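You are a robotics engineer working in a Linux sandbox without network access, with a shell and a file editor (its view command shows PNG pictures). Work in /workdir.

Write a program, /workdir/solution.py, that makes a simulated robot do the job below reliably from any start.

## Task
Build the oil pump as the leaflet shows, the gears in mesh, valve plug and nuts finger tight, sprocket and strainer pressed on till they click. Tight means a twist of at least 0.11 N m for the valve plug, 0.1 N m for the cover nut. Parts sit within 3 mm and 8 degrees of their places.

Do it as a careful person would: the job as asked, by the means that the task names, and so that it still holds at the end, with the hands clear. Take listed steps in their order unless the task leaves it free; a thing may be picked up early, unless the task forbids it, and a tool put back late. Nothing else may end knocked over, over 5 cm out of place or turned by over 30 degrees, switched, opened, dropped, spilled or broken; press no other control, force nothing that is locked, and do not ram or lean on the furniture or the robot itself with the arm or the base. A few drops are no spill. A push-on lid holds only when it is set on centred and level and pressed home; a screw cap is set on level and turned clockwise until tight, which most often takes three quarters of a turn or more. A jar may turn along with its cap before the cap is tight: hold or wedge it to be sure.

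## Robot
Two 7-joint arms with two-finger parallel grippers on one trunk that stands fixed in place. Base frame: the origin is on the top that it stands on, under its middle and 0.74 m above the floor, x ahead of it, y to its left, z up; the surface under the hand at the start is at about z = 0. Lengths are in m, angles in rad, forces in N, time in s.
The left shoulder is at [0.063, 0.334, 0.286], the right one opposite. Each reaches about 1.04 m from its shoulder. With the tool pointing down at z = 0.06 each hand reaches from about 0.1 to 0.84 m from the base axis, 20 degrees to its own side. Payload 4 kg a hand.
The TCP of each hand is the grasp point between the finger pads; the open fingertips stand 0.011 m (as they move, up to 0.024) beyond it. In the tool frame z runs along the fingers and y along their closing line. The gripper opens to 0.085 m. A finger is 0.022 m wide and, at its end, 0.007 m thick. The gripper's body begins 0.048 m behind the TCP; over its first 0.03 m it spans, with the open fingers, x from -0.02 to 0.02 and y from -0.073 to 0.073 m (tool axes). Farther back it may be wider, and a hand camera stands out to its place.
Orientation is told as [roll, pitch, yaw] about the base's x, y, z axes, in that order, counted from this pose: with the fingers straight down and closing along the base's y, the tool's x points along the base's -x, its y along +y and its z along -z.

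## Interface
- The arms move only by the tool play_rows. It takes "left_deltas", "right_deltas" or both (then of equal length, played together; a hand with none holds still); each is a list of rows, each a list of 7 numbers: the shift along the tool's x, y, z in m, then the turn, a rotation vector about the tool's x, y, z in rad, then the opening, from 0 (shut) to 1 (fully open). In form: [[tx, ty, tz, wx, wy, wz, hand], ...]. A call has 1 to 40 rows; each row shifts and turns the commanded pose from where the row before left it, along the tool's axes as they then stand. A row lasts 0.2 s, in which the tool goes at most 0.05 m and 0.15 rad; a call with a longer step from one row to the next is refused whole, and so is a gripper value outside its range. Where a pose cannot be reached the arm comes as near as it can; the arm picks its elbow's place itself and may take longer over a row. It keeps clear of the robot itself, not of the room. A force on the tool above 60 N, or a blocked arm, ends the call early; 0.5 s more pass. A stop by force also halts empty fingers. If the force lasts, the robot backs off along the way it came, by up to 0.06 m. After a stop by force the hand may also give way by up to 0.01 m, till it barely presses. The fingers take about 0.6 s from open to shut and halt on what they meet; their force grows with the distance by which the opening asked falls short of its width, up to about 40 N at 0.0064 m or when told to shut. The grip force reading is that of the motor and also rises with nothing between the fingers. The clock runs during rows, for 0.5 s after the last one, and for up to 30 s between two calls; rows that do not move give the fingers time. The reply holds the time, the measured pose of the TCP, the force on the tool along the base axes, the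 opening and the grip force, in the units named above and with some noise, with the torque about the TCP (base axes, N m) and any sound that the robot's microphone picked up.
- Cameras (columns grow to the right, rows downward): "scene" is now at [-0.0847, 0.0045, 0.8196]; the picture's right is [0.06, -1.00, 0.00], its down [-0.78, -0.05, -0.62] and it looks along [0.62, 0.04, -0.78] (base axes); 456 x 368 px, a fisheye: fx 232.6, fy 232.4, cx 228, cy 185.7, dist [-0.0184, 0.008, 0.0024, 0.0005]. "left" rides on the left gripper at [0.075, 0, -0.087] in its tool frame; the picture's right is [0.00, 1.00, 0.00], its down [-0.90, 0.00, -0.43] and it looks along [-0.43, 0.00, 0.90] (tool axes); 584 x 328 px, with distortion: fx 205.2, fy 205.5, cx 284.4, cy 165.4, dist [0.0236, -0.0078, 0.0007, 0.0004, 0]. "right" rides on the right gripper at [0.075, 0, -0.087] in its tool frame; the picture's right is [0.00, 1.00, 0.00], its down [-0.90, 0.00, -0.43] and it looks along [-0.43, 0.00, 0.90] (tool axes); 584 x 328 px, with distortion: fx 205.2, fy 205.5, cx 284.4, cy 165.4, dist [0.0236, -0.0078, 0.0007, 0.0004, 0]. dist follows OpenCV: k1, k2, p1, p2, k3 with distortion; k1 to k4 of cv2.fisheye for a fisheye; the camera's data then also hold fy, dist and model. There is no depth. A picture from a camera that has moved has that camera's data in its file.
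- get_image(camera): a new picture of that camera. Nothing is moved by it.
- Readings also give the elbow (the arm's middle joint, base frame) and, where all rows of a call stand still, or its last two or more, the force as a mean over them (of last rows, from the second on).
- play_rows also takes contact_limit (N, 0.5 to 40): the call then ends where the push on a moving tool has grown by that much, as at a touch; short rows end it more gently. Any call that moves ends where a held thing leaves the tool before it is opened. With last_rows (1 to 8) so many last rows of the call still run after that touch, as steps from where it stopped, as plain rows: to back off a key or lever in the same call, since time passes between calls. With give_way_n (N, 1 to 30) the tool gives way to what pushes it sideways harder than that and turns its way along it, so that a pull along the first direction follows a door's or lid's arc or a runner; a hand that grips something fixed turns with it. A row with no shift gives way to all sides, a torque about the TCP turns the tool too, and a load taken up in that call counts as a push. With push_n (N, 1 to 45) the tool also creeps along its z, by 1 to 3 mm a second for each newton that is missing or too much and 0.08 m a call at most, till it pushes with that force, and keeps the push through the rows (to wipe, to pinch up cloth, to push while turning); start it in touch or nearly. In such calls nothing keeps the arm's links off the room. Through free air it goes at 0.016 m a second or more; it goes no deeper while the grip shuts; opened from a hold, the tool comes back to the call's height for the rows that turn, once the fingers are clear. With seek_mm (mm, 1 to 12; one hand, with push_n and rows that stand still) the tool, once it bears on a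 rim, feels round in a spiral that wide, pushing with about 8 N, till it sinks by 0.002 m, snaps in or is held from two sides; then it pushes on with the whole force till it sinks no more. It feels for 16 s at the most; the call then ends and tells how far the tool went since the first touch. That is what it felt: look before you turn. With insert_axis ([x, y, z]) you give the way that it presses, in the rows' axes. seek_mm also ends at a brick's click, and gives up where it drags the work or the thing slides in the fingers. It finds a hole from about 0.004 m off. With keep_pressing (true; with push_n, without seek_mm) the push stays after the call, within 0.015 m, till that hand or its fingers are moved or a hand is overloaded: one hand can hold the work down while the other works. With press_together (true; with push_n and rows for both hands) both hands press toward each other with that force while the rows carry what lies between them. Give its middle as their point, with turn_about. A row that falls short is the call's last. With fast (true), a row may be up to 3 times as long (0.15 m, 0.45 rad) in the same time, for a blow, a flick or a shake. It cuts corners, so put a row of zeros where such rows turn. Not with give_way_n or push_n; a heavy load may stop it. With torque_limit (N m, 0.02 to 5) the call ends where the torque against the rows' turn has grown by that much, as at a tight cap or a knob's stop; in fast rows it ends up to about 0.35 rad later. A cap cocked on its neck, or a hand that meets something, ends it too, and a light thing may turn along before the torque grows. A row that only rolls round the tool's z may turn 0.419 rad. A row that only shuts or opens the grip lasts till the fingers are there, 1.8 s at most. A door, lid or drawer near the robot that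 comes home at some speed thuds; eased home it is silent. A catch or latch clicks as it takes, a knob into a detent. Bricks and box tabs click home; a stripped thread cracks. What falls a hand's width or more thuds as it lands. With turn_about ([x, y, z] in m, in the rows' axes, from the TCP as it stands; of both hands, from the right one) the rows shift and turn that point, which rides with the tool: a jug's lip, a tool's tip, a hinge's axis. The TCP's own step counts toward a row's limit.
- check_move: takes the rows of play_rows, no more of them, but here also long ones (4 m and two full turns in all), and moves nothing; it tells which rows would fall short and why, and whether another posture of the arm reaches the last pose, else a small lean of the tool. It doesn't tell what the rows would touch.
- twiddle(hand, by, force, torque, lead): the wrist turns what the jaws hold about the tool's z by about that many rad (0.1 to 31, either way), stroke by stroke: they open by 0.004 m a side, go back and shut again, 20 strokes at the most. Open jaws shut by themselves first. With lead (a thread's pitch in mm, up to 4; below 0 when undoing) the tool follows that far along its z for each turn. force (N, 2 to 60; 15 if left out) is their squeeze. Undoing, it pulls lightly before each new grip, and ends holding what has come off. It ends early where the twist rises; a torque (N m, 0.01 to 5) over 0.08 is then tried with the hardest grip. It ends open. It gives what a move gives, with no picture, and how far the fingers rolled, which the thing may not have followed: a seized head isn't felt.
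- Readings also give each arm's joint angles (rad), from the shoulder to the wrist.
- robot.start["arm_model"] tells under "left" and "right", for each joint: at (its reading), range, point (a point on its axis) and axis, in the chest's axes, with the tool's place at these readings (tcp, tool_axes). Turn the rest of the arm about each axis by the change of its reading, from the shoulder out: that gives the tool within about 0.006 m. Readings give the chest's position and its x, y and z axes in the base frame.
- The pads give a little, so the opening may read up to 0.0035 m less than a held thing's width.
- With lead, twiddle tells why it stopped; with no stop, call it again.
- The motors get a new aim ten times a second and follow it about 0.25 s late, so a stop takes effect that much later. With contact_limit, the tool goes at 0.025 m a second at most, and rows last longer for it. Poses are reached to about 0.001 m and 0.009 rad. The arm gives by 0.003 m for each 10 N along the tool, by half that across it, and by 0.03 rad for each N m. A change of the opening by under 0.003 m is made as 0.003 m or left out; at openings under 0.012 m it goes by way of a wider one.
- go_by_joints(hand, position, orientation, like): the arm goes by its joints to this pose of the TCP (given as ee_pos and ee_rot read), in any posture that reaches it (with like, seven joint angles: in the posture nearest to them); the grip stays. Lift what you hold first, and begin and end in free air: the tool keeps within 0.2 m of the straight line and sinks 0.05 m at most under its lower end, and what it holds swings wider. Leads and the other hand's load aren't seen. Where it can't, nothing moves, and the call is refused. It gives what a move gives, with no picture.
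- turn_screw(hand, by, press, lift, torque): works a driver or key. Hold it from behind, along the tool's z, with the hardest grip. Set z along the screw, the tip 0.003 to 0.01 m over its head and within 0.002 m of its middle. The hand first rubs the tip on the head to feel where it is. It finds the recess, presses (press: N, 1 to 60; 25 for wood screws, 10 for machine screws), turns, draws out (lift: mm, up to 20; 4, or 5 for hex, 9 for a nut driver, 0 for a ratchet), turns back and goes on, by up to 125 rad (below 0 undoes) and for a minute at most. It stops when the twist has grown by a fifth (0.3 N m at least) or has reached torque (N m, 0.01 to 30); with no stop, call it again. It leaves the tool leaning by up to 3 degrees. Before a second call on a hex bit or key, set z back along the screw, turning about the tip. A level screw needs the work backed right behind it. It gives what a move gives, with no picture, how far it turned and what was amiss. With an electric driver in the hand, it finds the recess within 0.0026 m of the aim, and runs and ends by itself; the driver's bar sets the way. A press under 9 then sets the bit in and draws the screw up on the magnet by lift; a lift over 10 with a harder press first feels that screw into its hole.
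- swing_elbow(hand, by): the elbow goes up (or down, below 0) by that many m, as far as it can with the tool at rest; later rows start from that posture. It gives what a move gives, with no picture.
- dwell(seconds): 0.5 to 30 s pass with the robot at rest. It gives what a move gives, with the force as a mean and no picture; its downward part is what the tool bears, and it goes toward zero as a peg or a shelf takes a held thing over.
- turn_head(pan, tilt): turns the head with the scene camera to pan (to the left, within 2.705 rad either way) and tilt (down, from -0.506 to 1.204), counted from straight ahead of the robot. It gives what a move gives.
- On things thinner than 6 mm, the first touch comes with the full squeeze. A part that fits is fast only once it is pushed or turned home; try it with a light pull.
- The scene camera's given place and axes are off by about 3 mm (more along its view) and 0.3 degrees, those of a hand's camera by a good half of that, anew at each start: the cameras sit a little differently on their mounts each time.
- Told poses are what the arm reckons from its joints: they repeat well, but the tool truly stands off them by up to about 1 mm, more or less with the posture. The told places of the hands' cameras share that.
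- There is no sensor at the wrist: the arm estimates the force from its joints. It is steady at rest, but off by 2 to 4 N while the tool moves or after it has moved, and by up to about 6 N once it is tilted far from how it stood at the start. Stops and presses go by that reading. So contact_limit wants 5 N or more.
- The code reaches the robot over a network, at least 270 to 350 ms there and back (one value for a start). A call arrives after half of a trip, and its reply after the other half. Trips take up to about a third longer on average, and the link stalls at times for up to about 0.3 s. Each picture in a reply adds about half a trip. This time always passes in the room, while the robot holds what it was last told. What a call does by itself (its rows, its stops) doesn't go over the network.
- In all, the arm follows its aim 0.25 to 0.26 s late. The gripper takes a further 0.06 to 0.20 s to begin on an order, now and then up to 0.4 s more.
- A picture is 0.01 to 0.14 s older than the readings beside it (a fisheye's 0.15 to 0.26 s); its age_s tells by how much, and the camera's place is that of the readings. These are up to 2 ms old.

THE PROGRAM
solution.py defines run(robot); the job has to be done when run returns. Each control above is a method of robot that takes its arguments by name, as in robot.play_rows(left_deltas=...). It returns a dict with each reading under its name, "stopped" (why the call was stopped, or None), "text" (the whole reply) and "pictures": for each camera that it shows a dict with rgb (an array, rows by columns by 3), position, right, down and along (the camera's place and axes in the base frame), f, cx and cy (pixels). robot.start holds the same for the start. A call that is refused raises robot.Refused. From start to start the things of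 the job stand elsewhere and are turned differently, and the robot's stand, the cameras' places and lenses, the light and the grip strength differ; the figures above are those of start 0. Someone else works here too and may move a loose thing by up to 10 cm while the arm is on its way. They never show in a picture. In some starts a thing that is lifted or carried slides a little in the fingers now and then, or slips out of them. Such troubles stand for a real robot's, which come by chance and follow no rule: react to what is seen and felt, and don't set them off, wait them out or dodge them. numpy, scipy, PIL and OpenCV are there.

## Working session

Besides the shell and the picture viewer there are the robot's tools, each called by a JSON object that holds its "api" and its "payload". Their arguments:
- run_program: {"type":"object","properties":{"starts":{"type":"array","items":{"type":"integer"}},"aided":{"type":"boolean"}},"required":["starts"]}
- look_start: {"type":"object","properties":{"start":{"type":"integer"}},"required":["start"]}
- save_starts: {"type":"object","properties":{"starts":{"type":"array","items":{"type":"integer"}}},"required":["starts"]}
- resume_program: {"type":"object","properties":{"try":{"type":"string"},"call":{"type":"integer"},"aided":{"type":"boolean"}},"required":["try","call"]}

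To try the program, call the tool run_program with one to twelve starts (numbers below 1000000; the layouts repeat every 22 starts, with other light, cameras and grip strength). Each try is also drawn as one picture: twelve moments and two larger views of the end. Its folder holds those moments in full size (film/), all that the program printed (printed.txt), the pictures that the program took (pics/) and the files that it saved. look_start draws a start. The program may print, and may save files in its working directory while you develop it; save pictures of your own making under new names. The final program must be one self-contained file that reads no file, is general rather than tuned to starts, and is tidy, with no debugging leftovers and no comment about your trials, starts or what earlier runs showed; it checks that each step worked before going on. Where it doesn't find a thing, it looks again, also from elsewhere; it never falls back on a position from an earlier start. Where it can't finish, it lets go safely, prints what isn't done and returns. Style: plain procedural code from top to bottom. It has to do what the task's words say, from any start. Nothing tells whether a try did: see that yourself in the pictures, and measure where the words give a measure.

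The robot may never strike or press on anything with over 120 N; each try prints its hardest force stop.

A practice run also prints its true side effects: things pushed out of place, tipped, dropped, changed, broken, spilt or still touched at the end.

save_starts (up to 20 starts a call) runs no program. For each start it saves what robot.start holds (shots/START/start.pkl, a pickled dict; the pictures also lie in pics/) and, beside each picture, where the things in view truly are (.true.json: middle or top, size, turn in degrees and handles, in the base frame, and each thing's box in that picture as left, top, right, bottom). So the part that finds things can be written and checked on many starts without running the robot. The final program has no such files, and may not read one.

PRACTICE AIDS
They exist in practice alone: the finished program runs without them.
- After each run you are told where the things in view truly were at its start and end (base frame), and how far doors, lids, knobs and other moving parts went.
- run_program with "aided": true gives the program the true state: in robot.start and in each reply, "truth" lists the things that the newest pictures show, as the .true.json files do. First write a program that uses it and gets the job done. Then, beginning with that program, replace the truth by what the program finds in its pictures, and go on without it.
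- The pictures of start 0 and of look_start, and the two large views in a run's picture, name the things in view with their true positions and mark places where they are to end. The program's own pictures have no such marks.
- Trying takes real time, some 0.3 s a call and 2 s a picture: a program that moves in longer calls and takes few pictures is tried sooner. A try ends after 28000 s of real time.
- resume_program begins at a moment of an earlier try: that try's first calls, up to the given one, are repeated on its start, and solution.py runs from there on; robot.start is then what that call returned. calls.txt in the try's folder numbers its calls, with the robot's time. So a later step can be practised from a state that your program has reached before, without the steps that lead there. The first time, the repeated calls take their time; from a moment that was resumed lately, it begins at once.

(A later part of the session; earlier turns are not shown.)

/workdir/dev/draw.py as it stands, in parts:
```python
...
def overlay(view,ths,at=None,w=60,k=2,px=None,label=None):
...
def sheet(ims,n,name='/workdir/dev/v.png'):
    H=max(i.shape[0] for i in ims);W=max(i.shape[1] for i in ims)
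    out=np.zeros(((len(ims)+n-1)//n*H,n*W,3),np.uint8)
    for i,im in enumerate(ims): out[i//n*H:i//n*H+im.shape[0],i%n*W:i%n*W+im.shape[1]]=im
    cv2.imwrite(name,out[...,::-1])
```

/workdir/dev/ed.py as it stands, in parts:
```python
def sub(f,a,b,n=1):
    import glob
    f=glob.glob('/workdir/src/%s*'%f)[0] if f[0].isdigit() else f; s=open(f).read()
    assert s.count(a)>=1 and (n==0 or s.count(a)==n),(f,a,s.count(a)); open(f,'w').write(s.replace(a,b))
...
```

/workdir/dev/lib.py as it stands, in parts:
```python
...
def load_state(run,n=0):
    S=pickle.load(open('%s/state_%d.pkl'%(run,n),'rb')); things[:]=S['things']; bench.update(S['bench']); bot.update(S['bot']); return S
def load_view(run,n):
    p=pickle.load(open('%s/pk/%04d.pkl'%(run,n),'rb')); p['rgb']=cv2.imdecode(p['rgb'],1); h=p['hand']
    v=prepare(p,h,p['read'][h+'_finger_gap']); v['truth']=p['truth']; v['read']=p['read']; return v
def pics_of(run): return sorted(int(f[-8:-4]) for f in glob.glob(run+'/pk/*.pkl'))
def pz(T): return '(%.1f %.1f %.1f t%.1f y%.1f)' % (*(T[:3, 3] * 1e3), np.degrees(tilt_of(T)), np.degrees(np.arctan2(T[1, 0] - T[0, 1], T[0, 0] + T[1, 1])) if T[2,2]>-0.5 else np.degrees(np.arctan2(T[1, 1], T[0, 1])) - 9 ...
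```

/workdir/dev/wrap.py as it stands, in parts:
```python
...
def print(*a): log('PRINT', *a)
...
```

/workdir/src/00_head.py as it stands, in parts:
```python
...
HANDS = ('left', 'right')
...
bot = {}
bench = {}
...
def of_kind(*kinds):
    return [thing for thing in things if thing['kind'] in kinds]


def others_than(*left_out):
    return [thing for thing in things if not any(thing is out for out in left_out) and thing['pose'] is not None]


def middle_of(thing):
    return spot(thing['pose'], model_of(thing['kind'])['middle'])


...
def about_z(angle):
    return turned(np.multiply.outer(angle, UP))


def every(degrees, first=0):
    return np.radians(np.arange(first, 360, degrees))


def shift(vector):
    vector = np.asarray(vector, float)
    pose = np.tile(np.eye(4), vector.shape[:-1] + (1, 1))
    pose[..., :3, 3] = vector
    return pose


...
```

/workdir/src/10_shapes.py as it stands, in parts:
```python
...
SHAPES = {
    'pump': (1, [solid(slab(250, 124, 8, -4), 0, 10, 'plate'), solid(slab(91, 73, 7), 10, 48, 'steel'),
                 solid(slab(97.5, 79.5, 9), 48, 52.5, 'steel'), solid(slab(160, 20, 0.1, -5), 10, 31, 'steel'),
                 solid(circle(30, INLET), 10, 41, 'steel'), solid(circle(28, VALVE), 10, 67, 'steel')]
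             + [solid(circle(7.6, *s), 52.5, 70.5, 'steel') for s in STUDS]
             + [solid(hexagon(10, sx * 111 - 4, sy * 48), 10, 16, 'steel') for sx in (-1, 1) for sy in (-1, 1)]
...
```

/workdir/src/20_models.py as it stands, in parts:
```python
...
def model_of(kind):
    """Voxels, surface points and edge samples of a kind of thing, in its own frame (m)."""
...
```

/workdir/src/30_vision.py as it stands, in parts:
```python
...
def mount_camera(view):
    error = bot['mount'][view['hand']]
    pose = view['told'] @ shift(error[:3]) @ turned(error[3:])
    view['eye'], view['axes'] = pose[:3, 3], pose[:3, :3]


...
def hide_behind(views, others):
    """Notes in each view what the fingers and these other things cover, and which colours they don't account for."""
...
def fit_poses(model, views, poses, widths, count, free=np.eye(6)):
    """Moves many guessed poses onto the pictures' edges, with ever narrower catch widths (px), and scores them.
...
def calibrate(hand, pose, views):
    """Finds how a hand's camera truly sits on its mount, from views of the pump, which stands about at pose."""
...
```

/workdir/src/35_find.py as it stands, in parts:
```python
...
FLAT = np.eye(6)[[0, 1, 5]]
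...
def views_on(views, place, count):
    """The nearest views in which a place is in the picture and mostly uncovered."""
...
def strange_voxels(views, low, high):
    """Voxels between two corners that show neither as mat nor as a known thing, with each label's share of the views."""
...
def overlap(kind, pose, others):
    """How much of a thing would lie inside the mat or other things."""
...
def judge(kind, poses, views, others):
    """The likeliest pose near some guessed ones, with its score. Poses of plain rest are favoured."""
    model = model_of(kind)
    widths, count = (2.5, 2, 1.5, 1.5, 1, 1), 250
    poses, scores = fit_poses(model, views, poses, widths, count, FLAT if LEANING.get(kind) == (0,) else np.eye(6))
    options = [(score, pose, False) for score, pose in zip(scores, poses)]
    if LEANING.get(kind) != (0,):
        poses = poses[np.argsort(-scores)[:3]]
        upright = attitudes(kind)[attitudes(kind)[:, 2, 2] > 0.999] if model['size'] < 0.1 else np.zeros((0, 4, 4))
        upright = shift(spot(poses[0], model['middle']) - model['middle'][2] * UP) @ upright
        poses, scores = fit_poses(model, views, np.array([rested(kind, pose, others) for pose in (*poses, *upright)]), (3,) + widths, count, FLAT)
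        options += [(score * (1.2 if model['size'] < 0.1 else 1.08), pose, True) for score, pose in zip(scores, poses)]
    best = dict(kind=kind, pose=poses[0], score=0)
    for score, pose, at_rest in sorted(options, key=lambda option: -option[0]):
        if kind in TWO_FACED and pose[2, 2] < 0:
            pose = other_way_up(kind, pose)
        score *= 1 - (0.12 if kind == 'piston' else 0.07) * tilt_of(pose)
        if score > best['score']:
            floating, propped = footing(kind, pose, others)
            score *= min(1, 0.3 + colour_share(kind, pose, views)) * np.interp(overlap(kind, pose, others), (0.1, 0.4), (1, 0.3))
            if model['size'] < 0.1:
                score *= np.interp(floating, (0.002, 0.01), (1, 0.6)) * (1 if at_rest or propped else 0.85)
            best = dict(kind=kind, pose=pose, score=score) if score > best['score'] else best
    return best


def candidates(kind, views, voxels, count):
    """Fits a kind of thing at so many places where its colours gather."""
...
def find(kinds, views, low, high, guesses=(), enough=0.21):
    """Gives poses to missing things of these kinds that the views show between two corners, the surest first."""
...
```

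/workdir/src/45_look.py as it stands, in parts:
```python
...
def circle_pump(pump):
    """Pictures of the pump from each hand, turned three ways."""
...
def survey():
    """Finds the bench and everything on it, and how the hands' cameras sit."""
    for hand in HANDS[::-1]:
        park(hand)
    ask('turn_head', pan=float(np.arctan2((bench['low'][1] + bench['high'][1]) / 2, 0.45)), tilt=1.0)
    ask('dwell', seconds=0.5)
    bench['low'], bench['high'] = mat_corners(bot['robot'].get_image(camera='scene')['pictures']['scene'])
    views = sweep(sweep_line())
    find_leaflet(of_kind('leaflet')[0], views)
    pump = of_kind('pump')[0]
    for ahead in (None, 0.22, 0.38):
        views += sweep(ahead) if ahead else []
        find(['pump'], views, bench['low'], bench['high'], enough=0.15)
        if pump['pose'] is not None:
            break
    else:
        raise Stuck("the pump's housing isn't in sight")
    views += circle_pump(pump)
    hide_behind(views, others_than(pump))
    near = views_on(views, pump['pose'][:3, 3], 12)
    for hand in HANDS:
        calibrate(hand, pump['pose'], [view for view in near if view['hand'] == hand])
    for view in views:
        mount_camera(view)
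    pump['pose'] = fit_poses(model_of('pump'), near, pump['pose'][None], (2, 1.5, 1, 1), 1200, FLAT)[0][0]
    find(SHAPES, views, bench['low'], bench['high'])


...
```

```bash
cd /workdir && cat src/10_shapes.py && cat dev/wrap.py && cat dev/draw.py && head -30 runs/027_start116/log.txt | cut -c1-220
```

```text
# ---------------------------------------------------------------- shapes of the things (mm)

def circle(diameter, x=0.0, y=0.0, corners=48):
    a = np.arange(corners) * 2 * np.pi / corners
    return np.stack([x + diameter / 2 * np.cos(a), y + diameter / 2 * np.sin(a)], 1)


def hexagon(across_flats, x=0.0, y=0.0):
    return circle(across_flats / np.cos(np.pi / 6), x, y, 6)


def slab(length, width, corner=0.1, x=0.0, y=0.0):
    a = np.linspace(0, np.pi / 2, 7 if corner > 1 else 2)
    arcs = []
    for k, (sx, sy) in enumerate(((1, 1), (-1, 1), (-1, -1), (1, -1))):
        arcs.append(np.stack([x + sx * (length / 2 - corner) + corner * np.cos(a + k * np.pi / 2),
                              y + sy * (width / 2 - corner) + corner * np.sin(a + k * np.pi / 2)], 1))
    return np.concatenate(arcs)


def toothed(teeth, flank):
    """Outline of a wheel; flank lists (radius, half thickness) from a tooth's root to its tip."""
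    r, half = np.array(flank, float).T
    r, a = np.r_[r, r[::-1]], np.r_[-np.arcsin(half / r), np.arcsin(half / r)[::-1]]
    a = (a + np.arange(teeth)[:, None] * 2 * np.pi / teeth).ravel()
    return np.tile(r, teeth)[:, None] * np.stack([np.cos(a), np.sin(a)], 1)


def solid(outline, low, high, colour, foot=1.0):
    """An outline drawn up from low to high, scaled by foot at its low end; colour None cuts a hole."""
    return dict(outline=outline, low=low, high=high, colour=colour, foot=foot)


# How surely each material shows as each colour label.
LOOKS = {None: {}, 'steel': dict(grey=1, black=0.7), 'mirror': dict(grey=1, black=1, dim=0.6), 'black': dict(black=1, grey=0.6, dim=0.3),
         'plate': dict(plate=1), 'blue': dict(blue=1, plate=0.2), 'wood': dict(wood=1), 'brass': dict(brass=1), 'red': dict(red=1),
         'paper': dict(grey=1, black=1, plate=1, blue=1, wood=1, brass=1, red=1, dim=1)}
STUDS = [(sx * 38.0, sy * 29.0) for sx in (-1, 1) for sy in (-1, 1)]
AXLE = 15.5
INLET, VALVE = -92.0, 82.0
GEAR = toothed(9, [(11.2, 2.3), (14.2, 2.45), (16.5, 1.7), (18.4, 0.6)])
SHAPES = {
    'pump': (1, [solid(slab(250, 124, 8, -4), 0, 10, 'plate'), solid(slab(91, 73, 7), 10, 48, 'steel'),
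                 solid(slab(97.5, 79.5, 9), 48, 52.5, 'steel'), solid(slab(160, 20, 0.1, -5), 10, 31, 'steel'),
                 solid(circle(30, INLET), 10, 41, 'steel'), solid(circle(28, VALVE), 10, 67, 'steel')]
             + [solid(circle(7.6, *s), 52.5, 70.5, 'steel') for s in STUDS]
             + [solid(hexagon(10, sx * 111 - 4, sy * 48), 10, 16, 'steel') for sx in (-1, 1) for sy in (-1, 1)]
             + [solid(circle(39.6, s * AXLE), 28.5, 52.5, None) for s in (-1, 1)]
             + [solid(circle(12.2, s * AXLE), 14, 28.5, None) for s in (-1, 1)]
             + [solid(circle(16.4, INLET), 20, 41, None), solid(circle(15, VALVE), 14, 67, None)]),
    'spindle': (48, [solid(circle(11.8), 0.5, 44.3, 'mirror')]),
    'idler gear': (9, [solid(GEAR, 0, 24, 'mirror'), solid(circle(12.6), 0, 24, None)]),
    'drive gear': (9, [solid(circle(11.8), 0, 11.5, 'mirror'), solid(GEAR, 11.5, 35.5, 'mirror'), solid(circle(11.8), 35.5, 73.5, 'mirror')]),
    'piston': (48, [solid(circle(13.8), 1, 19.5, 'brass'), solid(circle(6.5), 19.5, 24, 'brass')]),
    'spring': (48, [solid(circle(12.4), 0.5, 23.5, 'blue'), solid(circle(8.6), 0.5, 23.5, None)]),
    'plug': (6, [solid(circle(13.8), 0.5, 8.5, 'brass'), solid(circle(22.5), 8.5, 10, 'brass'), solid(hexagon(18.5), 10, 21.3, 'brass')]),
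    'gasket': (2, [solid(slab(98, 80, 9), 0, 2, 'red')] + [solid(circle(8.6, *s), 0, 2, None) for s in STUDS]
               + [solid(circle(40.4, s * AXLE), 0, 2, None) for s in (-1, 1)]),
    'cover': (1, [solid(slab(97.5, 79.5, 9), 0, 9.5, 'steel'), solid(circle(26, -AXLE), 9.5, 21.5, 'steel'),
                  solid(circle(18, AXLE), 9.5, 13.5, 'steel'), solid(circle(12.7, -AXLE), 0, 21.5, None)]
              + [solid(circle(9.5, *s), 0, 9.5, None) for s in STUDS]),
    'nut': (6, [solid(circle(16.6), 0, 2.5, 'brass'), solid(hexagon(12.9), 2.5, 10, 'brass'), solid(circle(8.5), 0, 10, None)]),
    'sprocket': (16, [solid(toothed(16, [(20.5, 3.2), (24.8, 0.5)]), 2.5, 7, 'black'), solid(circle(23.8), 0, 19, 'black')]),
    'strainer': (48, [solid(circle(15.8), 0, 11.3, 'black'), solid(circle(21), 11.3, 13, 'black'), solid(circle(17.4), 13, 37, 'black'),
                      solid(circle(47.8), 37, 47.5, 'black', 0.38), solid(circle(47.8), 47.5, 57.8, 'black')]),
    'gear block': (1, [solid(slab(210, 64, 3), 0, 16, 'wood')] + [solid(circle(d, x), 2, 16, None) for d, x in ((13.5, -84), (13.5, 12), (18.5, 79))]),
    'valve block': (1, [solid(slab(210, 76, 3), 0, 12, 'wood'), solid(circle(5.5, 37, -14), 12, 24, 'wood')]
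                    + [solid(circle(d, x, -14), 4, 12, None) for d, x in ((19.5, -10), (15.5, 85))]),
    'column': (48, [solid(circle(102), 0, 430, 'paper')]),
    'leaflet': (2, [solid(slab(297, 420), 0, 2, 'paper')]),
    'rest': (2, [solid(slab(66, 92), 0, 5.5, 'wood')] + [solid(slab(10, 92, 0.1, s * 26), 5.5, 16.3, 'wood') for s in (-1, 1)]),
}


# ================================================================ DEV WRAPPER
import os, pickle, time, traceback, re, base64, zlib
np.set_printoptions(precision=4, suppress=True, linewidth=200)
os.makedirs('ov', exist_ok=True); os.makedirs('pk', exist_ok=True)
_log = open('log.txt', 'w', buffering=1)
_D = dict(calls=0, pics=0, depth=0, truth={}, t0=time.process_time())
_print = print
def log(*a): _print('%4d %6.1f ' % (_D['calls'], bot['reply']['clock']) + ' ' * _D['depth'], *a, file=_log)
def print(*a): log('PRINT', *a)
def pz(T):
    if T is None: return 'None'
    return '(%.1f %.1f %.1f t%.1f y%.1f)' % (*(T[:3, 3] * 1e3), np.degrees(tilt_of(T)), np.degrees(np.arctan2(T[1, 0] - T[0, 1], T[0, 0] + T[1, 1])) if T[2,2]>-0.5 else np.degrees(np.arctan2(T[1, 1], T[0, 1])) - 90)
def tz(t):
    if t['pose'] is None: return t['kind'] + ' None'
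    return '%s%s s%.2f' % (t['kind'], pz(t['pose']), t.get('score', 0))
class _Robot:
    def __init__(s, r): s.r = r; s.Refused = r.Refused; s.start = r.start
    def __getattr__(s, name):
        def call(**k):
            try: rep = getattr(s.r, name)(**k)
            except s.r.Refused as e:
                _D['calls'] += 1; log('REFUSED', name, str(e)[:300]); raise
            _D['calls'] += 1
            if name == 'get_image':
                _D['pics'] += 1; h = k['camera']; p = rep['pictures'][h]
                d = dict(p, hand=h, truth=rep.get('truth'), read={a: b for a, b in bot['reply'].items() if a not in ('pictures', 'truth')})
                d['rgb'] = cv2.imencode('.png', d['rgb'])[1]
                pickle.dump(d, open('pk/%04d.pkl' % _D['calls'], 'wb')); log('  . picture', h)
                for t in rep.get('truth') or []: _D['truth'][t['name']] = t
                _D['seen'] = rep.get('truth') or []
                return rep
            h = k.get('hand') or ('left' if 'left_deltas' in k else 'right')
            rows = k.get(h + '_deltas'); o = {a: (np.round(b, 3).tolist() if not isinstance(b, str) else b) for a, b in k.items() if 'deltas' not in a and a not in ('hand', 'like', 'orientation', 'position')}
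            extra = [l for l in re.split(r'\n', rep['text']) if re.search('heard|leant|rolled|sank|slid|slip|left the|short|touch|went|felt', l)]
            bot_reply = bot['reply']; bot['reply'] = rep
            log('  .', name[:6], h[0], '' if rows is None else '%dr %s' % (len(rows), np.round(np.sum(rows, 0)[:3] * 1e3, 1)), o or '', pz(tool_of(h)), 'gap %.1f F %s' % (rep[h + '_finger_gap'] * 1e3, np.round(rep[h + '_wrist_force'], 1)),
                ('E%.0f' % (1e3 * (bench['high'][1] - rep['left_elbow'][1])) if 'high' in bench and bench['high'][1] - rep['left_elbow'][1] < 0.095 else '') + ('STOP ' + re.sub(r'stopped in row|\(\w+ hand\)|; the commanded pose.*|on the tool changed by as much as was asked', '', rep['stopped']) if rep['stopped'] else ''), ' | '.join(extra)[:400])
            _D.setdefault('track', []).append((name, h, {a: b for a, b in k.items()}, tool_of(h), rep['stopped'], rep[h + '_joint angles']))
            bot['reply'] = bot_reply
            return rep
        return call
def _snap(name, views, ths, at, w=60, px=300):
    ths = [t for t in ths if t['pose'] is not None]
    if views: sheet([im for v in views for im in (overlay(v, [], at, w, px=px, label='%d %s' % (_D['calls'], name)), overlay(v, ths, at, w, px=px))], 2 * len(views), 'ov/%04d_%s.jpg' % (_D['calls'], name.replace(' ', '_')))
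def _fmt(x):
    if isinstance(x, dict) and 'kind' in x and 'pose' in x: return tz(x)
    if isinstance(x, dict) and 'grip' in x: return 'plan[%s c%.2f w%.1f gap%.1f %s]' % (x['hand'], x['cost'], x['width'] * 1e3, x['gap'] * 1e3, pz(x['grip']))
    if isinstance(x, np.ndarray): return pz(x) if x.shape == (4, 4) else str(x) if x.size < 7 else '<%d>' % len(x)
    if isinstance(x, (float, np.floating)): return '%.4f' % x
    if isinstance(x, (list, tuple)): return '<%d>' % len(x) if len(x) > 3 or (x and isinstance(x[0], dict) and 'rgb' in x[0]) else '(' + ', '.join(map(_fmt, x)) + ')'
    if isinstance(x, dict): return '{}'
    return str(x)
def _trace(name, before=None, after=None, enter=True):
    if name not in globals(): return
    f = globals()[name]
    def g(*a, **k):
        if enter: log('>', name, *map(_fmt, a))
        b = before(*a, **k) if before else None
        _D['depth'] += 1; t = time.process_time()
        try: r = f(*a, **k)
        finally: _D['depth'] -= 1
        log('<', name, *([] if enter else map(_fmt, a)), '=', _fmt(r), '[%.1fs]' % (time.process_time() - t))
        if after: after(r, b, *a, **k)
        return r
    globals()[name] = g
def _true(t):
    c = [(np.linalg.norm(np.array(x['centre']) - middle_of(t)), x) for x in _D.get('seen', []) if NAMES.get(x['name'], x['name']) == t['kind']]
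    x = min(c, key=lambda o: o[0])[1] if c else None
    return ' true-est %s tilt %s/%.0f' % (np.round((np.array(x['centre']) - middle_of(t)) * 1e3, 1), x.get('tilt', 0), np.degrees(tilt_of(t['pose']))) if c else ''
def _after_inspect(r, b, place, *a, **k):
    near = [t for t in others_than() if t['kind'] not in ('column', 'leaflet') and np.linalg.norm(middle_of(t)[:2] - place[:2]) < 0.05 + model_of(t['kind'])['size'] / 2]
    for t in near: log('    near', tz(t), _true(t))
    log('    missing', [t['kind'] for t in things if t['pose'] is None])
    _snap('inspect', r, near, place, 70)
def _after_survey(*a, **k):
    for t in things: log('    found', tz(t))
    log('    mount', bot['mount'], bench); _dump(0)
def _after_grip(r, b, thing, view, *a, **k):
    _D.setdefault('grips', []).append((_D['calls'], view['hand'], b, dict(thing)))
    log('    in_hand', pz(b['in_hand']), '->', pz(thing['in_hand']), 'shown', pz(thing['shown']), _true(dict(thing, pose=tool_of(view['hand']) @ thing['in_hand'])))
    _snap('grip ' + thing['kind'], [view], [dict(thing, pose=view['tool'] @ thing['shown'])], (view['tool'] @ thing['in_hand'])[:3, 3], 110 if thing['kind'] in ('cover', 'gasket') else 60, 400)
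def _keep(r, *a, **k): _D['views'] = r
def _after_height(r, b, thing, seat, *a, **k):
    log('    ', tz(thing), _true(thing) if thing['pose'] is not None else ''); _snap('home ' + thing['kind'], _D['views'], [thing], spot(seat, model_of(thing['kind'])['height'] * UP))
def _dump(done):
    pickle.dump(dict(done=done, calls=_D['calls'], things=things, bench=bench, bot={a: b for a, b in bot.items() if a not in ('robot', 'reply')}), open('state_%d.pkl' % done, 'wb'))
def _after_fit(*a, **k): _dump(sum(t['fixed'] for t in things if t['kind'] in HOLDS))
for _n in ('grasp', 'set_down', 'move_aside', 'fetch', 'aim', 'feel_in', 'insert', 'screw_tight', 'press_home', 'press_on', 'hunt', 'let_go', 'sweep', 'screw_off', 'hold_by_flats', 'drag'): _trace(_n)
for _n in ('plan_direct', 'plan_drag', 'plan_shift', 'load_on', 'is_doubtful'): _trace(_n, enter=False)
_trace('shows_in_valve', enter=False, after=lambda *a, **k: log('    valve', np.round(bot.pop('slide', ()), 2)))
_slide_in = slide_in
def slide_in(t, v):
    r = _slide_in(t, v)
    if r is not None: log('SUSPECT', len(v), t['kind'], pz(r))
    return r
_route_room = route_room
_follow_route = follow_route
def follow_route(hand, goal, like=UNBENT):
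    seen = []
    def rr(h, stops, l): r = _route_room(h, stops, l); seen.append(r); return r
    globals()['route_room'] = rr
    try: return _follow_route(hand, goal, like)
    finally:
        if max(seen[:8]) < 0.012: log('TIGHT route', np.round(max(seen), 4), pz(goal))
_trace('survey', after=_after_survey); _trace('inspect', after=_after_inspect); _trace('look', after=_keep, enter=False)
for _n in ('note_grip', 'has_slid'): _trace(_n, before=lambda t, *a, **k: dict(t), after=_after_grip, enter=False)
_trace('height_in_pump', after=_after_height); _trace('fit_part', after=_after_fit)
_run = run
def run(robot):
    global survey
    try:
        if RESUME:
            S = pickle.loads(zlib.decompress(base64.b64decode(RESUME))); _D['calls'] = S['calls']
            def survey():
                things[:] = S['things']; bench.update(S['bench']); bot.update(S['bot'])
            globals()['mat_corners'], real = (lambda s: (S['bench']['low'], S['bench']['high'])), mat_corners
            robot.start.setdefault('pictures', {}).setdefault('scene', None)
        skip = [S['done'] if RESUME else 0]; fit = fit_part
        def fit_some(*a):
            if skip[0]: skip[0] -= 1; return
            if UPTO and sum(t['fixed'] for t in things if t['kind'] in HOLDS) >= UPTO: raise Stuck('upto')
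            return fit(*a)
        globals()['fit_part'] = fit_some
        _run(_Robot(robot))
    except Exception:
        log('CRASH', traceback.format_exc()); _print('CRASH', traceback.format_exc()[-300:])
    _dump(99); pickle.dump((_D.get('track'), _D.get('grips')), open('track.pkl', 'wb'))
    text = open('log.txt').read()
    _print('clock %.0f cpu %.0f calls %d placed %d setbacks %d' % (bot['reply']['clock'], time.process_time() - _D['t0'], _D['calls'], text.count('is in place'), text.count('Trying again')), *re.findall('Stopped.*', text))
NAMES={'idler spindle':'spindle','relief piston':'piston','relief spring':'spring','valve plug':'plug','red gasket':'gasket','pump cover':'cover','cover nut':'nut','drive sprocket':'sprocket','pickup strainer':'strainer','cover rest':'rest','gasket rest':'rest'}
def truths(P):
    out={}
    for p in P:
        for t in p['truth'] or []: out[t['name'],tuple(t['centre'])]=dict(t,kind=NAMES.get(t['name'],t['name']))
    return [t for t in out.values() if t['kind'] in SHAPES]
def overlay(view,ths,at=None,w=60,k=2,px=None,label=None):
    im=(255*(view["rgb"]/255.)**0.65).astype(np.uint8)
    if at is None: x0=y0=0
    else:
        c=project(view,np.array(at))[0].clip(-999,999); x0,y0=int(c[0])-w,int(c[1])-w
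        im=cv2.warpAffine(im,np.float32([[1,0,-x0],[0,1,-y0]]),(2*w,2*w))
    if px: k=px/im.shape[1]
    im=cv2.resize(im,None,fx=k,fy=k,interpolation=cv2.INTER_CUBIC)
    for t in ths:
        m=model_of(t['kind']); e=visible_edges(m,spot(inverse(t['pose']),view['eye']),1000 if t['kind']=='pump' else 200)
        uv=(project(view,carry(t['pose'],e[:,:3]))[0]-[x0,y0]+0.5)*k-0.5
        for u,v in uv:
            if abs(u)<5000 and abs(v)<5000: cv2.circle(im,(int(u*16),int(v*16)),10,(0,255,255) if t['kind']=='pump' else (255,0,255),-1,cv2.LINE_AA,4)
    if label: cv2.putText(im,label,(4,14),0,0.45,(255,255,0),1,cv2.LINE_AA)
    return im
def sheet(ims,n,name='/workdir/dev/v.png'):
    H=max(i.shape[0] for i in ims);W=max(i.shape[1] for i in ims)
    out=np.zeros(((len(ims)+n-1)//n*H,n*W,3),np.uint8)
    for i,im in enumerate(ims): out[i//n*H:i//n*H+im.shape[0],i%n*W:i%n*W+im.shape[1]]=im
    cv2.imwrite(name,out[...,::-1])
   0    0.0  > survey
   1    7.7     . go_by_ r   (501.8 -329.6 771.3 t127.8 y-179.9) gap 85.1 F [-1.9 -1.1 -2.4]  
   2   15.8     . go_by_ l   (475.9 178.6 771.1 t128.0 y-200.1) gap 85.1 F [ 0.2 -0.9 -1.3]  
   3   17.5     . turn_h r  {'pan': -0.342, 'tilt': 1.0} (502.0 -329.8 771.2 t127.8 y-180.0) gap 85.1 F [-2.3 -0.9 -1.9]  
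   4   18.9     . dwell r  {'seconds': 0.5} (502.0 -329.8 771.2 t127.8 y-180.0) gap 85.1 F [-2.2 -1.  -1.9]  
   5   18.9     . picture scene
   5   18.9   > sweep 0.3000
   6   25.0      . go_by_ l   (300.2 295.0 184.9 t179.8 y89.9) gap 85.1 F [1.1 0.1 0.2]  
   7   25.0      . picture left
   8   28.2      . play_r l 4r [96.  0.  0.]  (300.1 199.4 184.6 t179.7 y89.9) gap 85.1 F [-0.1  0.3 -0.8]  
   9   28.2      . picture left
  10   30.6      . play_r l 4r [96. -0. -0.]  (300.0 103.0 185.4 t179.6 y89.9) gap 85.1 F [-0.2  1.2 -0.9]  
  11   30.6      . picture left
  12   33.0      . play_r l 4r [96.  0.  0.]  (300.0 7.5 185.1 t179.6 y89.9) gap 85.1 F [-0.5  0.1  0. ]  
  13   33.0      . picture left
  14   35.5      . play_r l 4r [96.  0.  0.]  (299.9 -88.8 185.2 t179.6 y89.9) gap 85.1 F [ 0.  -0.1 -0.7]  
  15   35.5      . picture left
  16   37.9      . play_r l 4r [96. -0. -0.]  (300.2 -184.4 184.7 t179.8 y-269.9) gap 85.1 F [-0.6 -0.1 -0.7]  
  17   37.9      . picture left
  18   41.5      . go_by_ l   (475.4 179.1 772.4 t127.7 y-200.1) gap 85.1 F [ 0.3  0.5 -1.5]  
  19   50.0      . go_by_ r   (300.1 -605.0 184.6 t179.8 y-90.0) gap 85.1 F [ 0.   0.4 -0.1]  
  20   50.0      . picture right
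  21   52.5      . play_r r 4r [96.  0. -0.]  (300.2 -508.2 185.3 t179.6 y-89.9) gap 85.1 F [-1.7  0.4 -0.7]  
  22   52.5      . picture right
  23   55.0      . play_r r 4r [96.  0.  0.]  (299.4 -412.6 184.7 t179.7 y-89.9) gap 85.1 F [-1.2  0.8 -1.2]  
  24   55.0      . picture right
  25   57.7      . play_r r 4r [96.  0. -0.]  (299.3 -316.5 184.9 t179.8 y-89.9) gap 85.1 F [-0.5 -0.8  0.8]  
  26   57.7      . picture right
  27   61.4      . go_by_ r   (300.0 -221.1 185.0 t179.9 y-90.0) gap 85.1 F [-1.   0.3  0.2]  
  28   61.4      . picture right
```

```bash
cd /workdir && cat > dev/t24.py <<'EOF'
exec(open('/workdir/dev/lib.py').read())
import os,re
done=set()
for run in sorted(glob.glob('/workdir/runs/0[12]*'),reverse=True):
    st=run.split('start')[1]
    if st in done or not os.path.exists(run+'/state_0.pkl') or not os.path.exists(run+'/pk/0007.pkl'): continue
    done.add(st)
    S=load_state(run); P=of_kind('pump')[0]; old=P['pose']; bot['mount']={h:np.zeros(6) for h in HANDS}
    for t in things:
        if t['kind'] not in ('column','leaflet'): t['pose']=None
    V=[load_view(run,n) for n in pics_of(run)[1:] if n<=S['calls']]
    hide_behind(V,others_than(P)); near=views_on(V,old[:3,3],12)
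    t=time.time()
    G=np.array([old@shift([x,0,0])@about_z(a) for a in (0,np.pi) for x in (-0.008,0,0.008)])
    poses,scores=fit_poses(model_of('pump'),near,G,(5,4,3,2,1.5,1),600,FLAT)
    print(st,len(V),pz(old),np.round(scores,2),pz(poses[scores.argmax()]),'%.1fs'%(time.time()-t),flush=True)
EOF
python3 dev/t24.py
```

```text
116 18 (286.9 -161.4 0.0 t0.0 y90.0) [0.14 0.22 0.19 0.26 0.28 0.19] (287.8 -162.2 0.0 t0.0 y-89.9) 0.4s
115 18 (286.7 -161.9 0.0 t0.0 y-90.0) [0.32 0.35 0.31 0.23 0.27 0.19] (287.1 -161.9 0.0 t0.0 y-90.0) 0.1s
114 18 (286.6 -161.8 0.0 t0.0 y-90.0) [0.27 0.33 0.17 0.19 0.23 0.14] (287.2 -160.9 0.0 t0.0 y-90.1) 0.1s
113 18 (286.8 -162.2 0.0 t0.0 y-90.0) [0.2  0.25 0.19 0.15 0.2  0.12] (286.5 -161.9 0.0 t0.0 y-90.3) 0.1s
111 18 (237.2 188.6 0.0 t0.0 y-90.0) [0.28 0.26 0.24 0.2  0.24 0.19] (238.6 191.5 0.0 t0.0 y-89.7) 0.3s
9 18 (287.3 -162.0 0.0 t0.0 y-90.1) [0.37 0.43 0.31 0.26 0.33 0.22] (287.4 -161.7 0.0 t0.0 y-90.1) 0.1s
21 18 (287.3 -162.9 0.0 t0.0 y-90.1) [0.22 0.4  0.33 0.22 0.3  0.23] (286.9 -163.0 0.0 t0.0 y-90.1) 0.1s
20 18 (285.7 -162.2 0.0 t0.0 y-90.3) [0.17 0.27 0.18 0.18 0.22 0.13] (286.0 -162.5 0.0 t0.0 y-90.2) 0.1s
19 18 (286.9 -162.1 0.0 t0.0 y-90.0) [0.22 0.26 0.22 0.18 0.22 0.16] (287.2 -162.3 0.0 t0.0 y-90.2) 0.1s
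17 18 (286.2 -162.4 0.0 t0.0 y-90.2) [0.24 0.34 0.23 0.23 0.27 0.17] (287.0 -162.5 0.0 t0.0 y-90.3) 0.1s
16 18 (286.4 -161.9 0.0 t0.0 y-90.0) [0.18 0.35 0.33 0.21 0.25 0.2 ] (285.6 -162.8 0.0 t0.0 y-90.0) 0.1s
8 18 (287.0 -161.7 0.0 t0.0 y-89.9) [0.28 0.27 0.28 0.2  0.25 0.2 ] (288.5 -159.0 0.0 t0.0 y-89.7) 0.1s
7 18 (236.6 -112.5 0.0 t0.0 y-90.1) [0.3  0.29 0.15 0.17 0.23 0.13] (236.7 -110.6 0.0 t0.0 y-90.1) 0.1s
18 18 (287.0 -161.9 0.0 t0.0 y-90.0) [0.31 0.39 0.27 0.23 0.3  0.16] (286.8 -161.9 0.0 t0.0 y-90.1) 0.1s
13 18 (286.8 -162.0 0.0 t0.0 y-89.9) [0.3  0.5  0.46 0.31 0.38 0.25] (287.1 -162.5 0.0 t0.0 y-89.9) 0.1s
12 18 (237.2 -111.9 0.0 t0.0 y-90.1) [0.27 0.27 0.15 0.16 0.21 0.12] (237.6 -110.1 0.0 t0.0 y-90.1) 0.1s
11 18 (286.2 -161.9 0.0 t0.0 y-90.0) [0.25 0.48 0.43 0.25 0.36 0.21] (286.2 -162.1 0.0 t0.0 y-90.0) 0.1s
10 18 (286.5 -161.7 0.0 t0.0 y-90.2) [0.21 0.25 0.18 0.16 0.21 0.13] (287.0 -160.5 0.0 t0.0 y-90.5) 0.1s
0 18 (287.3 -162.5 0.0 t0.0 y-90.0) [0.17 0.3  0.29 0.18 0.23 0.23] (287.1 -164.4 0.0 t0.0 y-90.1) 0.1s
6 18 (287.0 -162.5 -0.5 t0.0 y-90.0) [0.39 0.43 0.3  0.27 0.33 0.21] (287.5 -162.4 -0.5 t0.0 y-90.1) 0.1s
15 18 (187.0 -62.1 -0.5 t0.0 y-90.0) [0.19 0.31 0.25 0.19 0.25 0.15] (187.6 -61.9 -0.5 t0.0 y-90.0) 0.2s
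14 18 (287.0 -162.0 -0.5 t0.0 y-90.0) [0.27 0.26 0.14 0.18 0.22 0.14] (288.3 -159.6 -0.5 t0.0 y-90.3) 0.1s
1 18 (237.3 188.0 -0.5 t0.0 y-90.1) [0.31 0.34 0.28 0.23 0.26 0.19] (237.8 188.6 -0.5 t0.0 y-90.0) 0.1s
5 18 (286.9 -161.7 -0.5 t0.0 y-90.0) [0.29 0.34 0.25 0.24 0.27 0.18] (287.3 -161.7 -0.5 t0.0 y-90.0) 0.1s
4 18 (287.0 -162.1 -0.5 t0.0 y-90.0) [0.26 0.32 0.25 0.22 0.24 0.18] (287.1 -162.9 -0.5 t0.0 y-90.0) 0.1s
3 18 (286.1 -161.7 -0.5 t0.0 y-90.1) [0.35 0.37 0.17 0.22 0.28 0.15] (286.3 -161.0 -0.5 t0.0 y-90.1) 0.1s
```

```bash
cd /workdir && cat dev/ed.py && python3 - <<'EOF'
exec(open('/workdir/dev/ed.py').read())
sub('45','''    views += circle_pump(pump)
    hide_behind(views, others_than(pump))
    near = views_on(views, pump['pose'][:3, 3], 12)
    for hand in HANDS:
        calibrate(hand, pump['pose'], [view for view in near if view['hand'] == hand])
    for view in views:
        mount_camera(view)
    pump['pose'] = fit_poses(model_of('pump'), near, pump['pose'][None], (2, 1.5, 1, 1), 1200, FLAT)[0][0]
    find(SHAPES, views, bench['low'], bench['high'])
''','''    views += circle_pump(pump)
    settle_pump(pump, views)
    find(SHAPES, views, bench['low'], bench['high'])
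''')
sub('45','''def survey():''','''def settle_pump(pump, views):
    """Finds the pump's exact pose, trying it either way round, and with it how the hands' cameras sit."""
    hide_behind(views, others_than(pump))
    near = views_on(views, pump['pose'][:3, 3], 12)
    variants = (shift([[x, 0, 0] for x in (-0.008, 0, 0.008)])[:, None] @ about_z(every(180))).reshape(-1, 4, 4)
    for _ in range(2):
        poses, scores = fit_poses(model_of('pump'), near, pump['pose'] @ variants, (5, 4, 3, 2, 1.5, 1), 1200, FLAT)
        pump['pose'] = poses[scores.argmax()]
        for hand in HANDS:
            calibrate(hand, pump['pose'], [view for view in near if view['hand'] == hand])
        for view in views:
            mount_camera(view)
    pump['pose'] = fit_poses(model_of('pump'), near, pump['pose'][None], (2, 1.5, 1, 1), 1200, FLAT)[0][0]


def survey():''')
EOF
cat > dev/t24.py <<'EOF'
exec(open('/workdir/dev/lib.py').read())
import os,re
done=set()
for run in sorted(glob.glob('/workdir/runs/0[12]*'),reverse=True):
    st=run.split('start')[1]
    if st in done or not os.path.exists(run+'/state_0.pkl') or not os.path.exists(run+'/pk/0007.pkl'): continue
    done.add(st)
    S=load_state(run); P=of_kind('pump')[0]; old=P['pose']; om=dict(bot['mount']); bot['mount']={h:np.zeros(6) for h in HANDS}
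    for t in things:
        if t['kind'] not in ('column','leaflet'): t['pose']=None
    V=[load_view(run,n) for n in pics_of(run)[1:] if n<=S['calls']]
    P['pose']=old@about_z(np.pi)@shift([0.002,0.001,0])
    t=time.time(); settle_pump(P,V)
    near=views_on(V,old[:3,3],12)
    G=np.array([P['pose']@about_z(a) for a in (0,np.pi)])
    poses,scores=fit_poses(model_of('pump'),near,G,(5,4,3,2,1.5,1),600,FLAT)
    print(st,pz(old),pz(P['pose']),np.round(scores,2),'dmount',np.round(max(np.abs(om[h]-bot['mount'][h]).max() for h in HANDS)*1e3,1),'%.1fs'%(time.time()-t),flush=True)
EOF
python3 dev/t24.py
```

```text
def sub(f,a,b,n=1):
    import glob
    f=glob.glob('/workdir/src/%s*'%f)[0] if f[0].isdigit() else f; s=open(f).read()
    assert s.count(a)>=1 and (n==0 or s.count(a)==n),(f,a,s.count(a)); open(f,'w').write(s.replace(a,b))
def cut(f,a,b,new):
    import glob
    f=glob.glob('/workdir/src/%s*'%f)[0] if f[0].isdigit() else f; s=open(f).read()
    i=s.index(a); j=s.index(b,i+1) if b else len(s); open(f,'w').write(s[:i]+new+s[j:])
116 (286.9 -161.4 0.0 t0.0 y90.0) (286.7 -161.5 0.0 t0.0 y-90.0) [0.56 0.41] dmount 0.6 1.4s
115 (286.7 -161.9 0.0 t0.0 y-90.0) (286.7 -161.9 0.0 t0.0 y-90.1) [0.63 0.46] dmount 0.2 0.9s
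114 (286.6 -161.8 0.0 t0.0 y-90.0) (286.6 -161.8 0.0 t0.0 y-90.0) [0.6  0.44] dmount 0.2 0.9s
113 (286.8 -162.2 0.0 t0.0 y-90.0) (286.8 -162.2 0.0 t0.0 y-90.0) [0.45 0.34] dmount 0.2 1.0s
111 (237.2 188.6 0.0 t0.0 y-90.0) (237.1 188.5 0.0 t0.0 y-90.0) [0.58 0.41] dmount 0.3 1.2s
9 (287.3 -162.0 0.0 t0.0 y-90.1) (287.3 -162.0 0.0 t0.0 y-90.1) [0.61 0.46] dmount 0.2 0.8s
21 (287.3 -162.9 0.0 t0.0 y-90.1) (287.4 -162.9 0.0 t0.0 y-90.1) [0.54 0.38] dmount 0.2 0.8s
20 (285.7 -162.2 0.0 t0.0 y-90.3) (286.2 -162.1 0.0 t0.0 y-90.1) [0.4  0.28] dmount 0.3 0.9s
19 (286.9 -162.1 0.0 t0.0 y-90.0) (286.9 -162.1 0.0 t0.0 y-90.0) [0.56 0.41] dmount 0.4 0.9s
17 (286.2 -162.4 0.0 t0.0 y-90.2) (286.2 -162.4 0.0 t0.0 y-90.2) [0.56 0.41] dmount 0.3 0.9s
16 (286.4 -161.9 0.0 t0.0 y-90.0) (286.4 -161.9 0.0 t0.0 y-90.0) [0.55 0.4 ] dmount 0.2 0.8s
8 (287.0 -161.7 0.0 t0.0 y-89.9) (287.0 -161.6 0.0 t0.0 y-89.9) [0.55 0.42] dmount 0.4 0.9s
7 (236.6 -112.5 0.0 t0.0 y-90.1) (236.6 -112.5 0.0 t0.0 y-90.1) [0.52 0.38] dmount 0.3 1.0s
18 (287.0 -161.9 0.0 t0.0 y-90.0) (287.0 -161.9 0.0 t0.0 y-90.0) [0.55 0.4 ] dmount 0.3 0.9s
13 (286.8 -162.0 0.0 t0.0 y-89.9) (286.8 -162.0 0.0 t0.0 y-89.9) [0.61 0.44] dmount 0.4 0.9s
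12 (237.2 -111.9 0.0 t0.0 y-90.1) (237.2 -111.9 0.0 t0.0 y-90.1) [0.52 0.36] dmount 0.5 0.9s
11 (286.2 -161.9 0.0 t0.0 y-90.0) (286.3 -161.9 0.0 t0.0 y-90.0) [0.6  0.43] dmount 0.3 0.9s
10 (286.5 -161.7 0.0 t0.0 y-90.2) (286.5 -161.8 0.0 t0.0 y-90.3) [0.57 0.43] dmount 0.4 0.8s
0 (287.3 -162.5 0.0 t0.0 y-90.0) (287.3 -162.6 0.0 t0.0 y-90.0) [0.58 0.42] dmount 0.3 0.7s
6 (287.0 -162.5 -0.5 t0.0 y-90.0) (287.0 -162.5 -0.5 t0.0 y-90.0) [0.55 0.4 ] dmount 0.4 0.8s
15 (187.0 -62.1 -0.5 t0.0 y-90.0) (187.0 -62.1 -0.5 t0.0 y-90.1) [0.5  0.37] dmount 0.1 1.0s
14 (287.0 -162.0 -0.5 t0.0 y-90.0) (287.0 -162.0 -0.5 t0.0 y-90.0) [0.56 0.41] dmount 0.4 0.8s
1 (237.3 188.0 -0.5 t0.0 y-90.1) (237.4 188.0 -0.5 t0.0 y-90.1) [0.51 0.36] dmount 0.3 1.0s
5 (286.9 -161.7 -0.5 t0.0 y-90.0) (287.0 -161.8 -0.5 t0.0 y-90.0) [0.63 0.45] dmount 0.3 1.0s
4 (287.0 -162.1 -0.5 t0.0 y-90.0) (287.0 -162.1 -0.5 t0.0 y-90.0) [0.58 0.42] dmount 0.3 0.9s
3 (286.1 -161.7 -0.5 t0.0 y-90.1) (286.2 -161.6 -0.5 t0.0 y-90.1) [0.61 0.44] dmount 0.3 0.8s
```

```bash
cd /workdir && python3 - <<'EOF'
exec(open('/workdir/dev/ed.py').read())
sub('35','''    widths, count = (2.5, 2, 1.5, 1.5, 1, 1), 250
''','''    widths, count = (2.5, 2, 1.5, 1.5, 1, 1), 250
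    poses = np.r_[poses, poses @ about_z(np.pi)] if model['fold'] == 1 else poses
''')
EOF
sed -n 62,135p runs/027_start116/log.txt | grep -v 'found' | cut -c1-200
```

```text
  43  112.0      mount {'left': array([-0.0011,  0.0018,  0.0005, -0.0007, -0.0016, -0.0001]), 'right': array([-0.0016,  0.0011, -0.0014,  0.0002,  0.001 , -0.0004])} {'low': array([-0.045, -0.75 ]), 
  43  112.0  > fit_part spindle (15.5000, 0, 16.5000) 0.0120 0.0070 0.0015
  43  112.0   > fetch spindle <24>
  43  112.0    < plan_direct spindle(148.4 -11.0 -0.5 t0.0 y9.3) s0.60 <24> = plan[left c1.10 w11.8 gap25.8 (0.0 0.0 60.9 t180.0 y-225.0)] [0.6s]
  43  112.0    > inspect [ 0.1484 -0.011   0.0219] left
  44  145.9        . go_by_ l   (177.0 59.2 117.5 t179.7 y-209.8) gap 85.1 F [-0.5 -1.4 -0.3]  
  45  145.9        . picture left
  46  152.2        . go_by_ l   (218.4 -39.6 116.6 t179.8 y60.2) gap 85.1 F [-0.2  0.5  0.4]  
  47  152.2        . picture left
  48  156.8        . go_by_ l   (158.4 63.7 116.7 t179.7 y0.2) gap 85.1 F [ 0.7 -1.1 -1.4]  
  49  156.8        . picture left
  49  156.8     < look [ 0.1484 -0.011   0.0219] left 0.0950 = <3> [0.5s]
  49  156.8    < inspect = <3> [1.5s]
  49  156.8        near gear block(202.2 121.0 0.0 t0.0 y80.1) s0.75  true-est [ 0.8 -1.   0. ] tilt 0/0
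  49  156.8        near spindle(148.3 -11.1 -0.5 t0.0 y20.6) s0.68  true-est [ 0.7 -0.9  1.1] tilt 0/0
  49  156.8        missing []
  49  156.8    < is_doubtful spindle(148.3 -11.1 -0.5 t0.0 y20.6) s0.68 = False [0.0s]
  49  156.8    < load_on spindle(148.3 -11.1 -0.5 t0.0 y20.6) s0.68 = None [0.0s]
  49  156.8    < plan_direct spindle(148.3 -11.1 -0.5 t0.0 y20.6) s0.68 <24> = plan[left c1.19 w11.8 gap25.8 (0.0 0.0 60.9 t180.0 y26.8)] [0.9s]
  49  156.8    > grasp spindle(148.3 -11.1 -0.5 t0.0 y20.6) s0.68 plan[left c1.19 w11.8 gap25.8 (0.0 0.0 60.9 t180.0 y26.8)] <3>
  50  161.3       . play_r l 2r [0. 0. 0.]  (158.4 63.7 116.5 t179.7 y0.2) gap 25.6 F [ 0.8 -1.2 -1.4]  
  51  162.5       . play_r l 1r [ 0.   0.  -9.5]  (158.1 64.0 126.6 t179.7 y0.2) gap 25.6 F [ 0.9  0.5 -1.6]  
  52  169.1       . go_by_ l   (299.9 120.4 330.3 t179.8 y-220.2) gap 25.6 F [-0.9 -1.3 -0.1]  
  53  173.0       . go_by_ l   (148.2 -11.2 126.3 t179.7 y47.3) gap 25.6 F [ 0.1 -0.8 -0.6]  
  54  174.1       . play_r l 1r [-0. -0. 21.]  (148.2 -10.7 105.3 t179.9 y47.5) gap 25.6 F [-0.2  0.   0.5]  
  55  174.1       . picture left
  56  176.1       . play_r l 1r [-0.1 -0.1 15. ]  (148.2 -10.9 90.4 t179.9 y47.5) gap 25.6 F [-0.9  0.   0. ]  
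  57  178.2       . play_r l 2r [-0. -0. 30.] {'contact_limit': 7} (148.4 -11.5 60.1 t179.9 y47.5) gap 25.6 F [-0.6  0.1  0.8]  
  58  179.9       . play_r l 2r [-0. -0.  0.]  (148.3 -11.4 60.2 t179.9 y47.5) gap 11.5 F [-0.8  0.2  1.2]  
  59  179.9       . picture left
  59  179.9     < note_grip spindle(148.5 -11.2 -0.5 t0.0 y20.6) s0.68 {} = 0.4140 [0.1s]
  59  179.9         in_hand (-0.2 0.0 60.7 t179.9 y26.8) -> (-0.5 0.0 60.5 t179.9 y26.8) shown (-1.0 0.0 60.3 t179.9 y26.8)  true-est [ 0.3 -1.1  0.9] tilt 1/0
  60  182.5       . play_r l 4r [ -0.   0. -40.]  (148.2 -11.2 100.9 t179.9 y47.5) gap 11.5 F [ 0.7 -0.9 -1.1]  
  60  182.5    < grasp = None [0.7s]
  60  182.5   < fetch = left [3.7s]
  60  182.5   > insert left <24> 0.0120 0.0070 0.0015
  60  182.5    > aim left <24> 0.0120 0.0015
  61  184.0       . play_r l 3r [ -0.    0.  -61.6]  (148.4 -11.5 162.5 t179.9 y47.5) gap 11.5 F [-0.5 -1.  -1.5]  
  62  186.6       . go_by_ l   (287.0 -146.4 161.8 t179.7 y86.7) gap 11.5 F [0.3 1.2 0. ]  
  63  188.5       . play_r l 3r [ 0.1  0.  61. ] {'contact_limit': 10} (286.7 -146.5 133.3 t179.9 y86.6) gap 0.0 F [-1.3 -0.5  1.5] STOP  2 : the held thing left the tool stopped in row 2 (left hand):
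  63  188.5  PRINT Trying again: the spindle slipped out of the fingers.
  63  188.5  > fit_part spindle (15.5000, 0, 16.5000) 0.0120 0.0070 0.0015
  63  188.5   > fetch spindle <24>
  63  188.5    > hunt spindle
  63  188.5     > inspect [ 0.2867 -0.1465  0.    ]
  64  190.3         . play_r l 4r [-84.9   3.2 -36.8]  (286.3 -61.1 170.3 t179.6 y-269.9) gap 0.0 F [-1.1 -1.6 -0.8]  
  65  192.3         . play_r l 2r [0. 0. 0.]  (286.3 -61.4 169.9 t179.7 y-269.9) gap 85.1 F [-1.2 -1.8 -0.9]  
  66  192.3         . picture left
  67  192.3         . picture left
  68  198.2         . go_by_ l   (359.7 -71.6 153.7 t151.4 y-179.8) gap 85.1 F [ 0.1 -0.2  1.2]  
  69  198.2         . picture left
  69  198.2      < look [ 0.2867 -0.1465  0.    ] None 0.1700 = <3> [0.4s]
  69  198.2     < inspect = <3> [1.1s]
  69  198.2         near pump(286.9 -161.4 0.0 t0.0 y90.0) s0.27 
  69  198.2         near nut(336.4 -123.1 10.5 t0.0 y24.2) s0.71  true-est [ 0.6  0.1 -0.5] tilt 0/0
  69  198.2         missing []
  69  198.2    < hunt = None [1.2s]
  69  198.2    < plan_direct spindle(242.1 -306.1 5.9 t89.7 y-59.7) s0.46 <24> = None [0.0s]
  69  198.2    > inspect [ 0.2264 -0.3222  0.006 ] None
  70  203.1        . play_r l 12r [ 45.8 202.8  60.7]  (286.0 -276.1 100.0 t179.6 y-239.8) gap 85.1 F [0.1 1.6 0.2]  
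  71  203.1        . picture left
  72  206.1        . play_r l 6r [-54.5  45.    0. ]  (226.2 -236.9 100.6 t179.8 y89.9) gap 85.1 F [-0.7 -0.3 -0.4]  
  73  206.1        . picture left
  74  208.1        . play_r l 2r [  0.   0. -35.]  (226.6 -237.1 136.2 t179.8 y-269.9) gap 85.1 F [-1.  -1.2 -1.6]  
  75  213.3        . go_by_ l   (220.6 -238.4 139.8 t151.4 y-150.0) gap 85.1 F [-0.9  1.2 -0.1]  
```

```bash
cd /workdir && cat > dev/t25.py <<'EOF'
exec(open('/workdir/dev/lib.py').read())
run='/workdir/runs/027_start116'
S=load_state(run); P=of_kind('pump')[0]; bot['mount']={h:np.zeros(6) for h in HANDS}
for t in things:
    if t['kind'] not in ('column','leaflet','pump'): t['pose']=None
V=[load_view(run,n) for n in pics_of(run)[1:] if n<=S['calls']]
settle_pump(P,V); find(SHAPES,V,bench['low'],bench['high'])
sp=of_kind('spindle')[0]
ims=[]
for nums in ([66,67,69],[139,141,143,145,147,149]):
    sp['pose']=None
    nums=[n for n in nums if n in pics_of(run)]
    W=[load_view(run,n) for n in nums]
    place=np.array([0.2867,-0.1465,0]); reach=0.19
    hide_behind(W,others_than())
    vox=strange_voxels(W,place[:2]-reach,place[:2]+reach)
    for g in candidates('spindle',W,vox,5): print(nums,pz(g['pose']),'%.2f'%g['score'],np.round(middle_of(g),3),overlap('spindle',g['pose'],others_than()))
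    find(SHAPES,W,place[:2]-reach,place[:2]+reach)
    print('->',None if sp['pose'] is None else pz(sp['pose']),[t for t in W[-1]['truth'] if 'spindle' in t['name']])
    ims+=[overlay(v,[t for t in (sp,) if t['pose'] is not None],place+[0,0,0.04],50,px=400) for v in W[:3]]
sheet(ims,3)
EOF
python3 dev/t25.py
```

```text
[66, 67, 69] (237.4 -169.2 38.5 t69.2 y-14.0) 0.49 [ 0.239 -0.148  0.047] 0.0
[66, 67, 69] (269.4 -111.1 31.8 t77.0 y-6.3) 0.15 [ 0.271 -0.089  0.037] 0.055
[66, 67, 69] (241.5 -166.4 55.6 t89.9 y-1.2) 0.60 [ 0.241 -0.144  0.056] 0.0
[66, 67, 69] (234.0 -151.8 24.2 t31.6 y-18.7) 0.41 [ 0.239 -0.163  0.043] 0.0
[66, 67, 69] (340.7 -131.0 17.0 t89.8 y-32.7) 0.23 [ 0.341 -0.153  0.017] 0.0
-> (241.5 -166.4 55.6 t89.9 y-1.2) [{'name': 'idler spindle', 'centre': [0.286, -0.139, 0.047], 'size': [0.012, 0.012, 0.045], 'yaw': 174.0, 'tilt': 38, 'foot_top_z': [0.025, 0.069]}]
[139, 141, 143, 145, 147, 149] (231.4 -177.5 15.7 t89.6 y0.1) 0.27 [ 0.232 -0.155  0.016] 0.0
[139, 141, 143, 145, 147, 149] (231.5 -179.1 16.2 t89.8 y3.2) 0.27 [ 0.232 -0.157  0.016] 0.0
[139, 141, 143, 145, 147, 149] (307.2 -212.2 9.9 t44.2 y-24.7) 0.09 [ 0.296 -0.223  0.026] 0.2575
[139, 141, 143, 145, 147, 149] (231.7 -128.9 16.4 t89.5 y-3.0) 0.24 [ 0.232 -0.151  0.017] 0.0
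[139, 141, 143, 145, 147, 149] (269.9 -86.2 13.0 t43.0 y17.0) 0.11 [ 0.267 -0.101  0.029] 0.01
-> (231.5 -179.1 16.2 t89.8 y3.2) [{'name': 'idler spindle', 'centre': [0.286, -0.139, 0.047], 'size': [0.012, 0.012, 0.045], 'yaw': 174.0, 'tilt': 38, 'foot_top_z': [0.025, 0.069]}]
```

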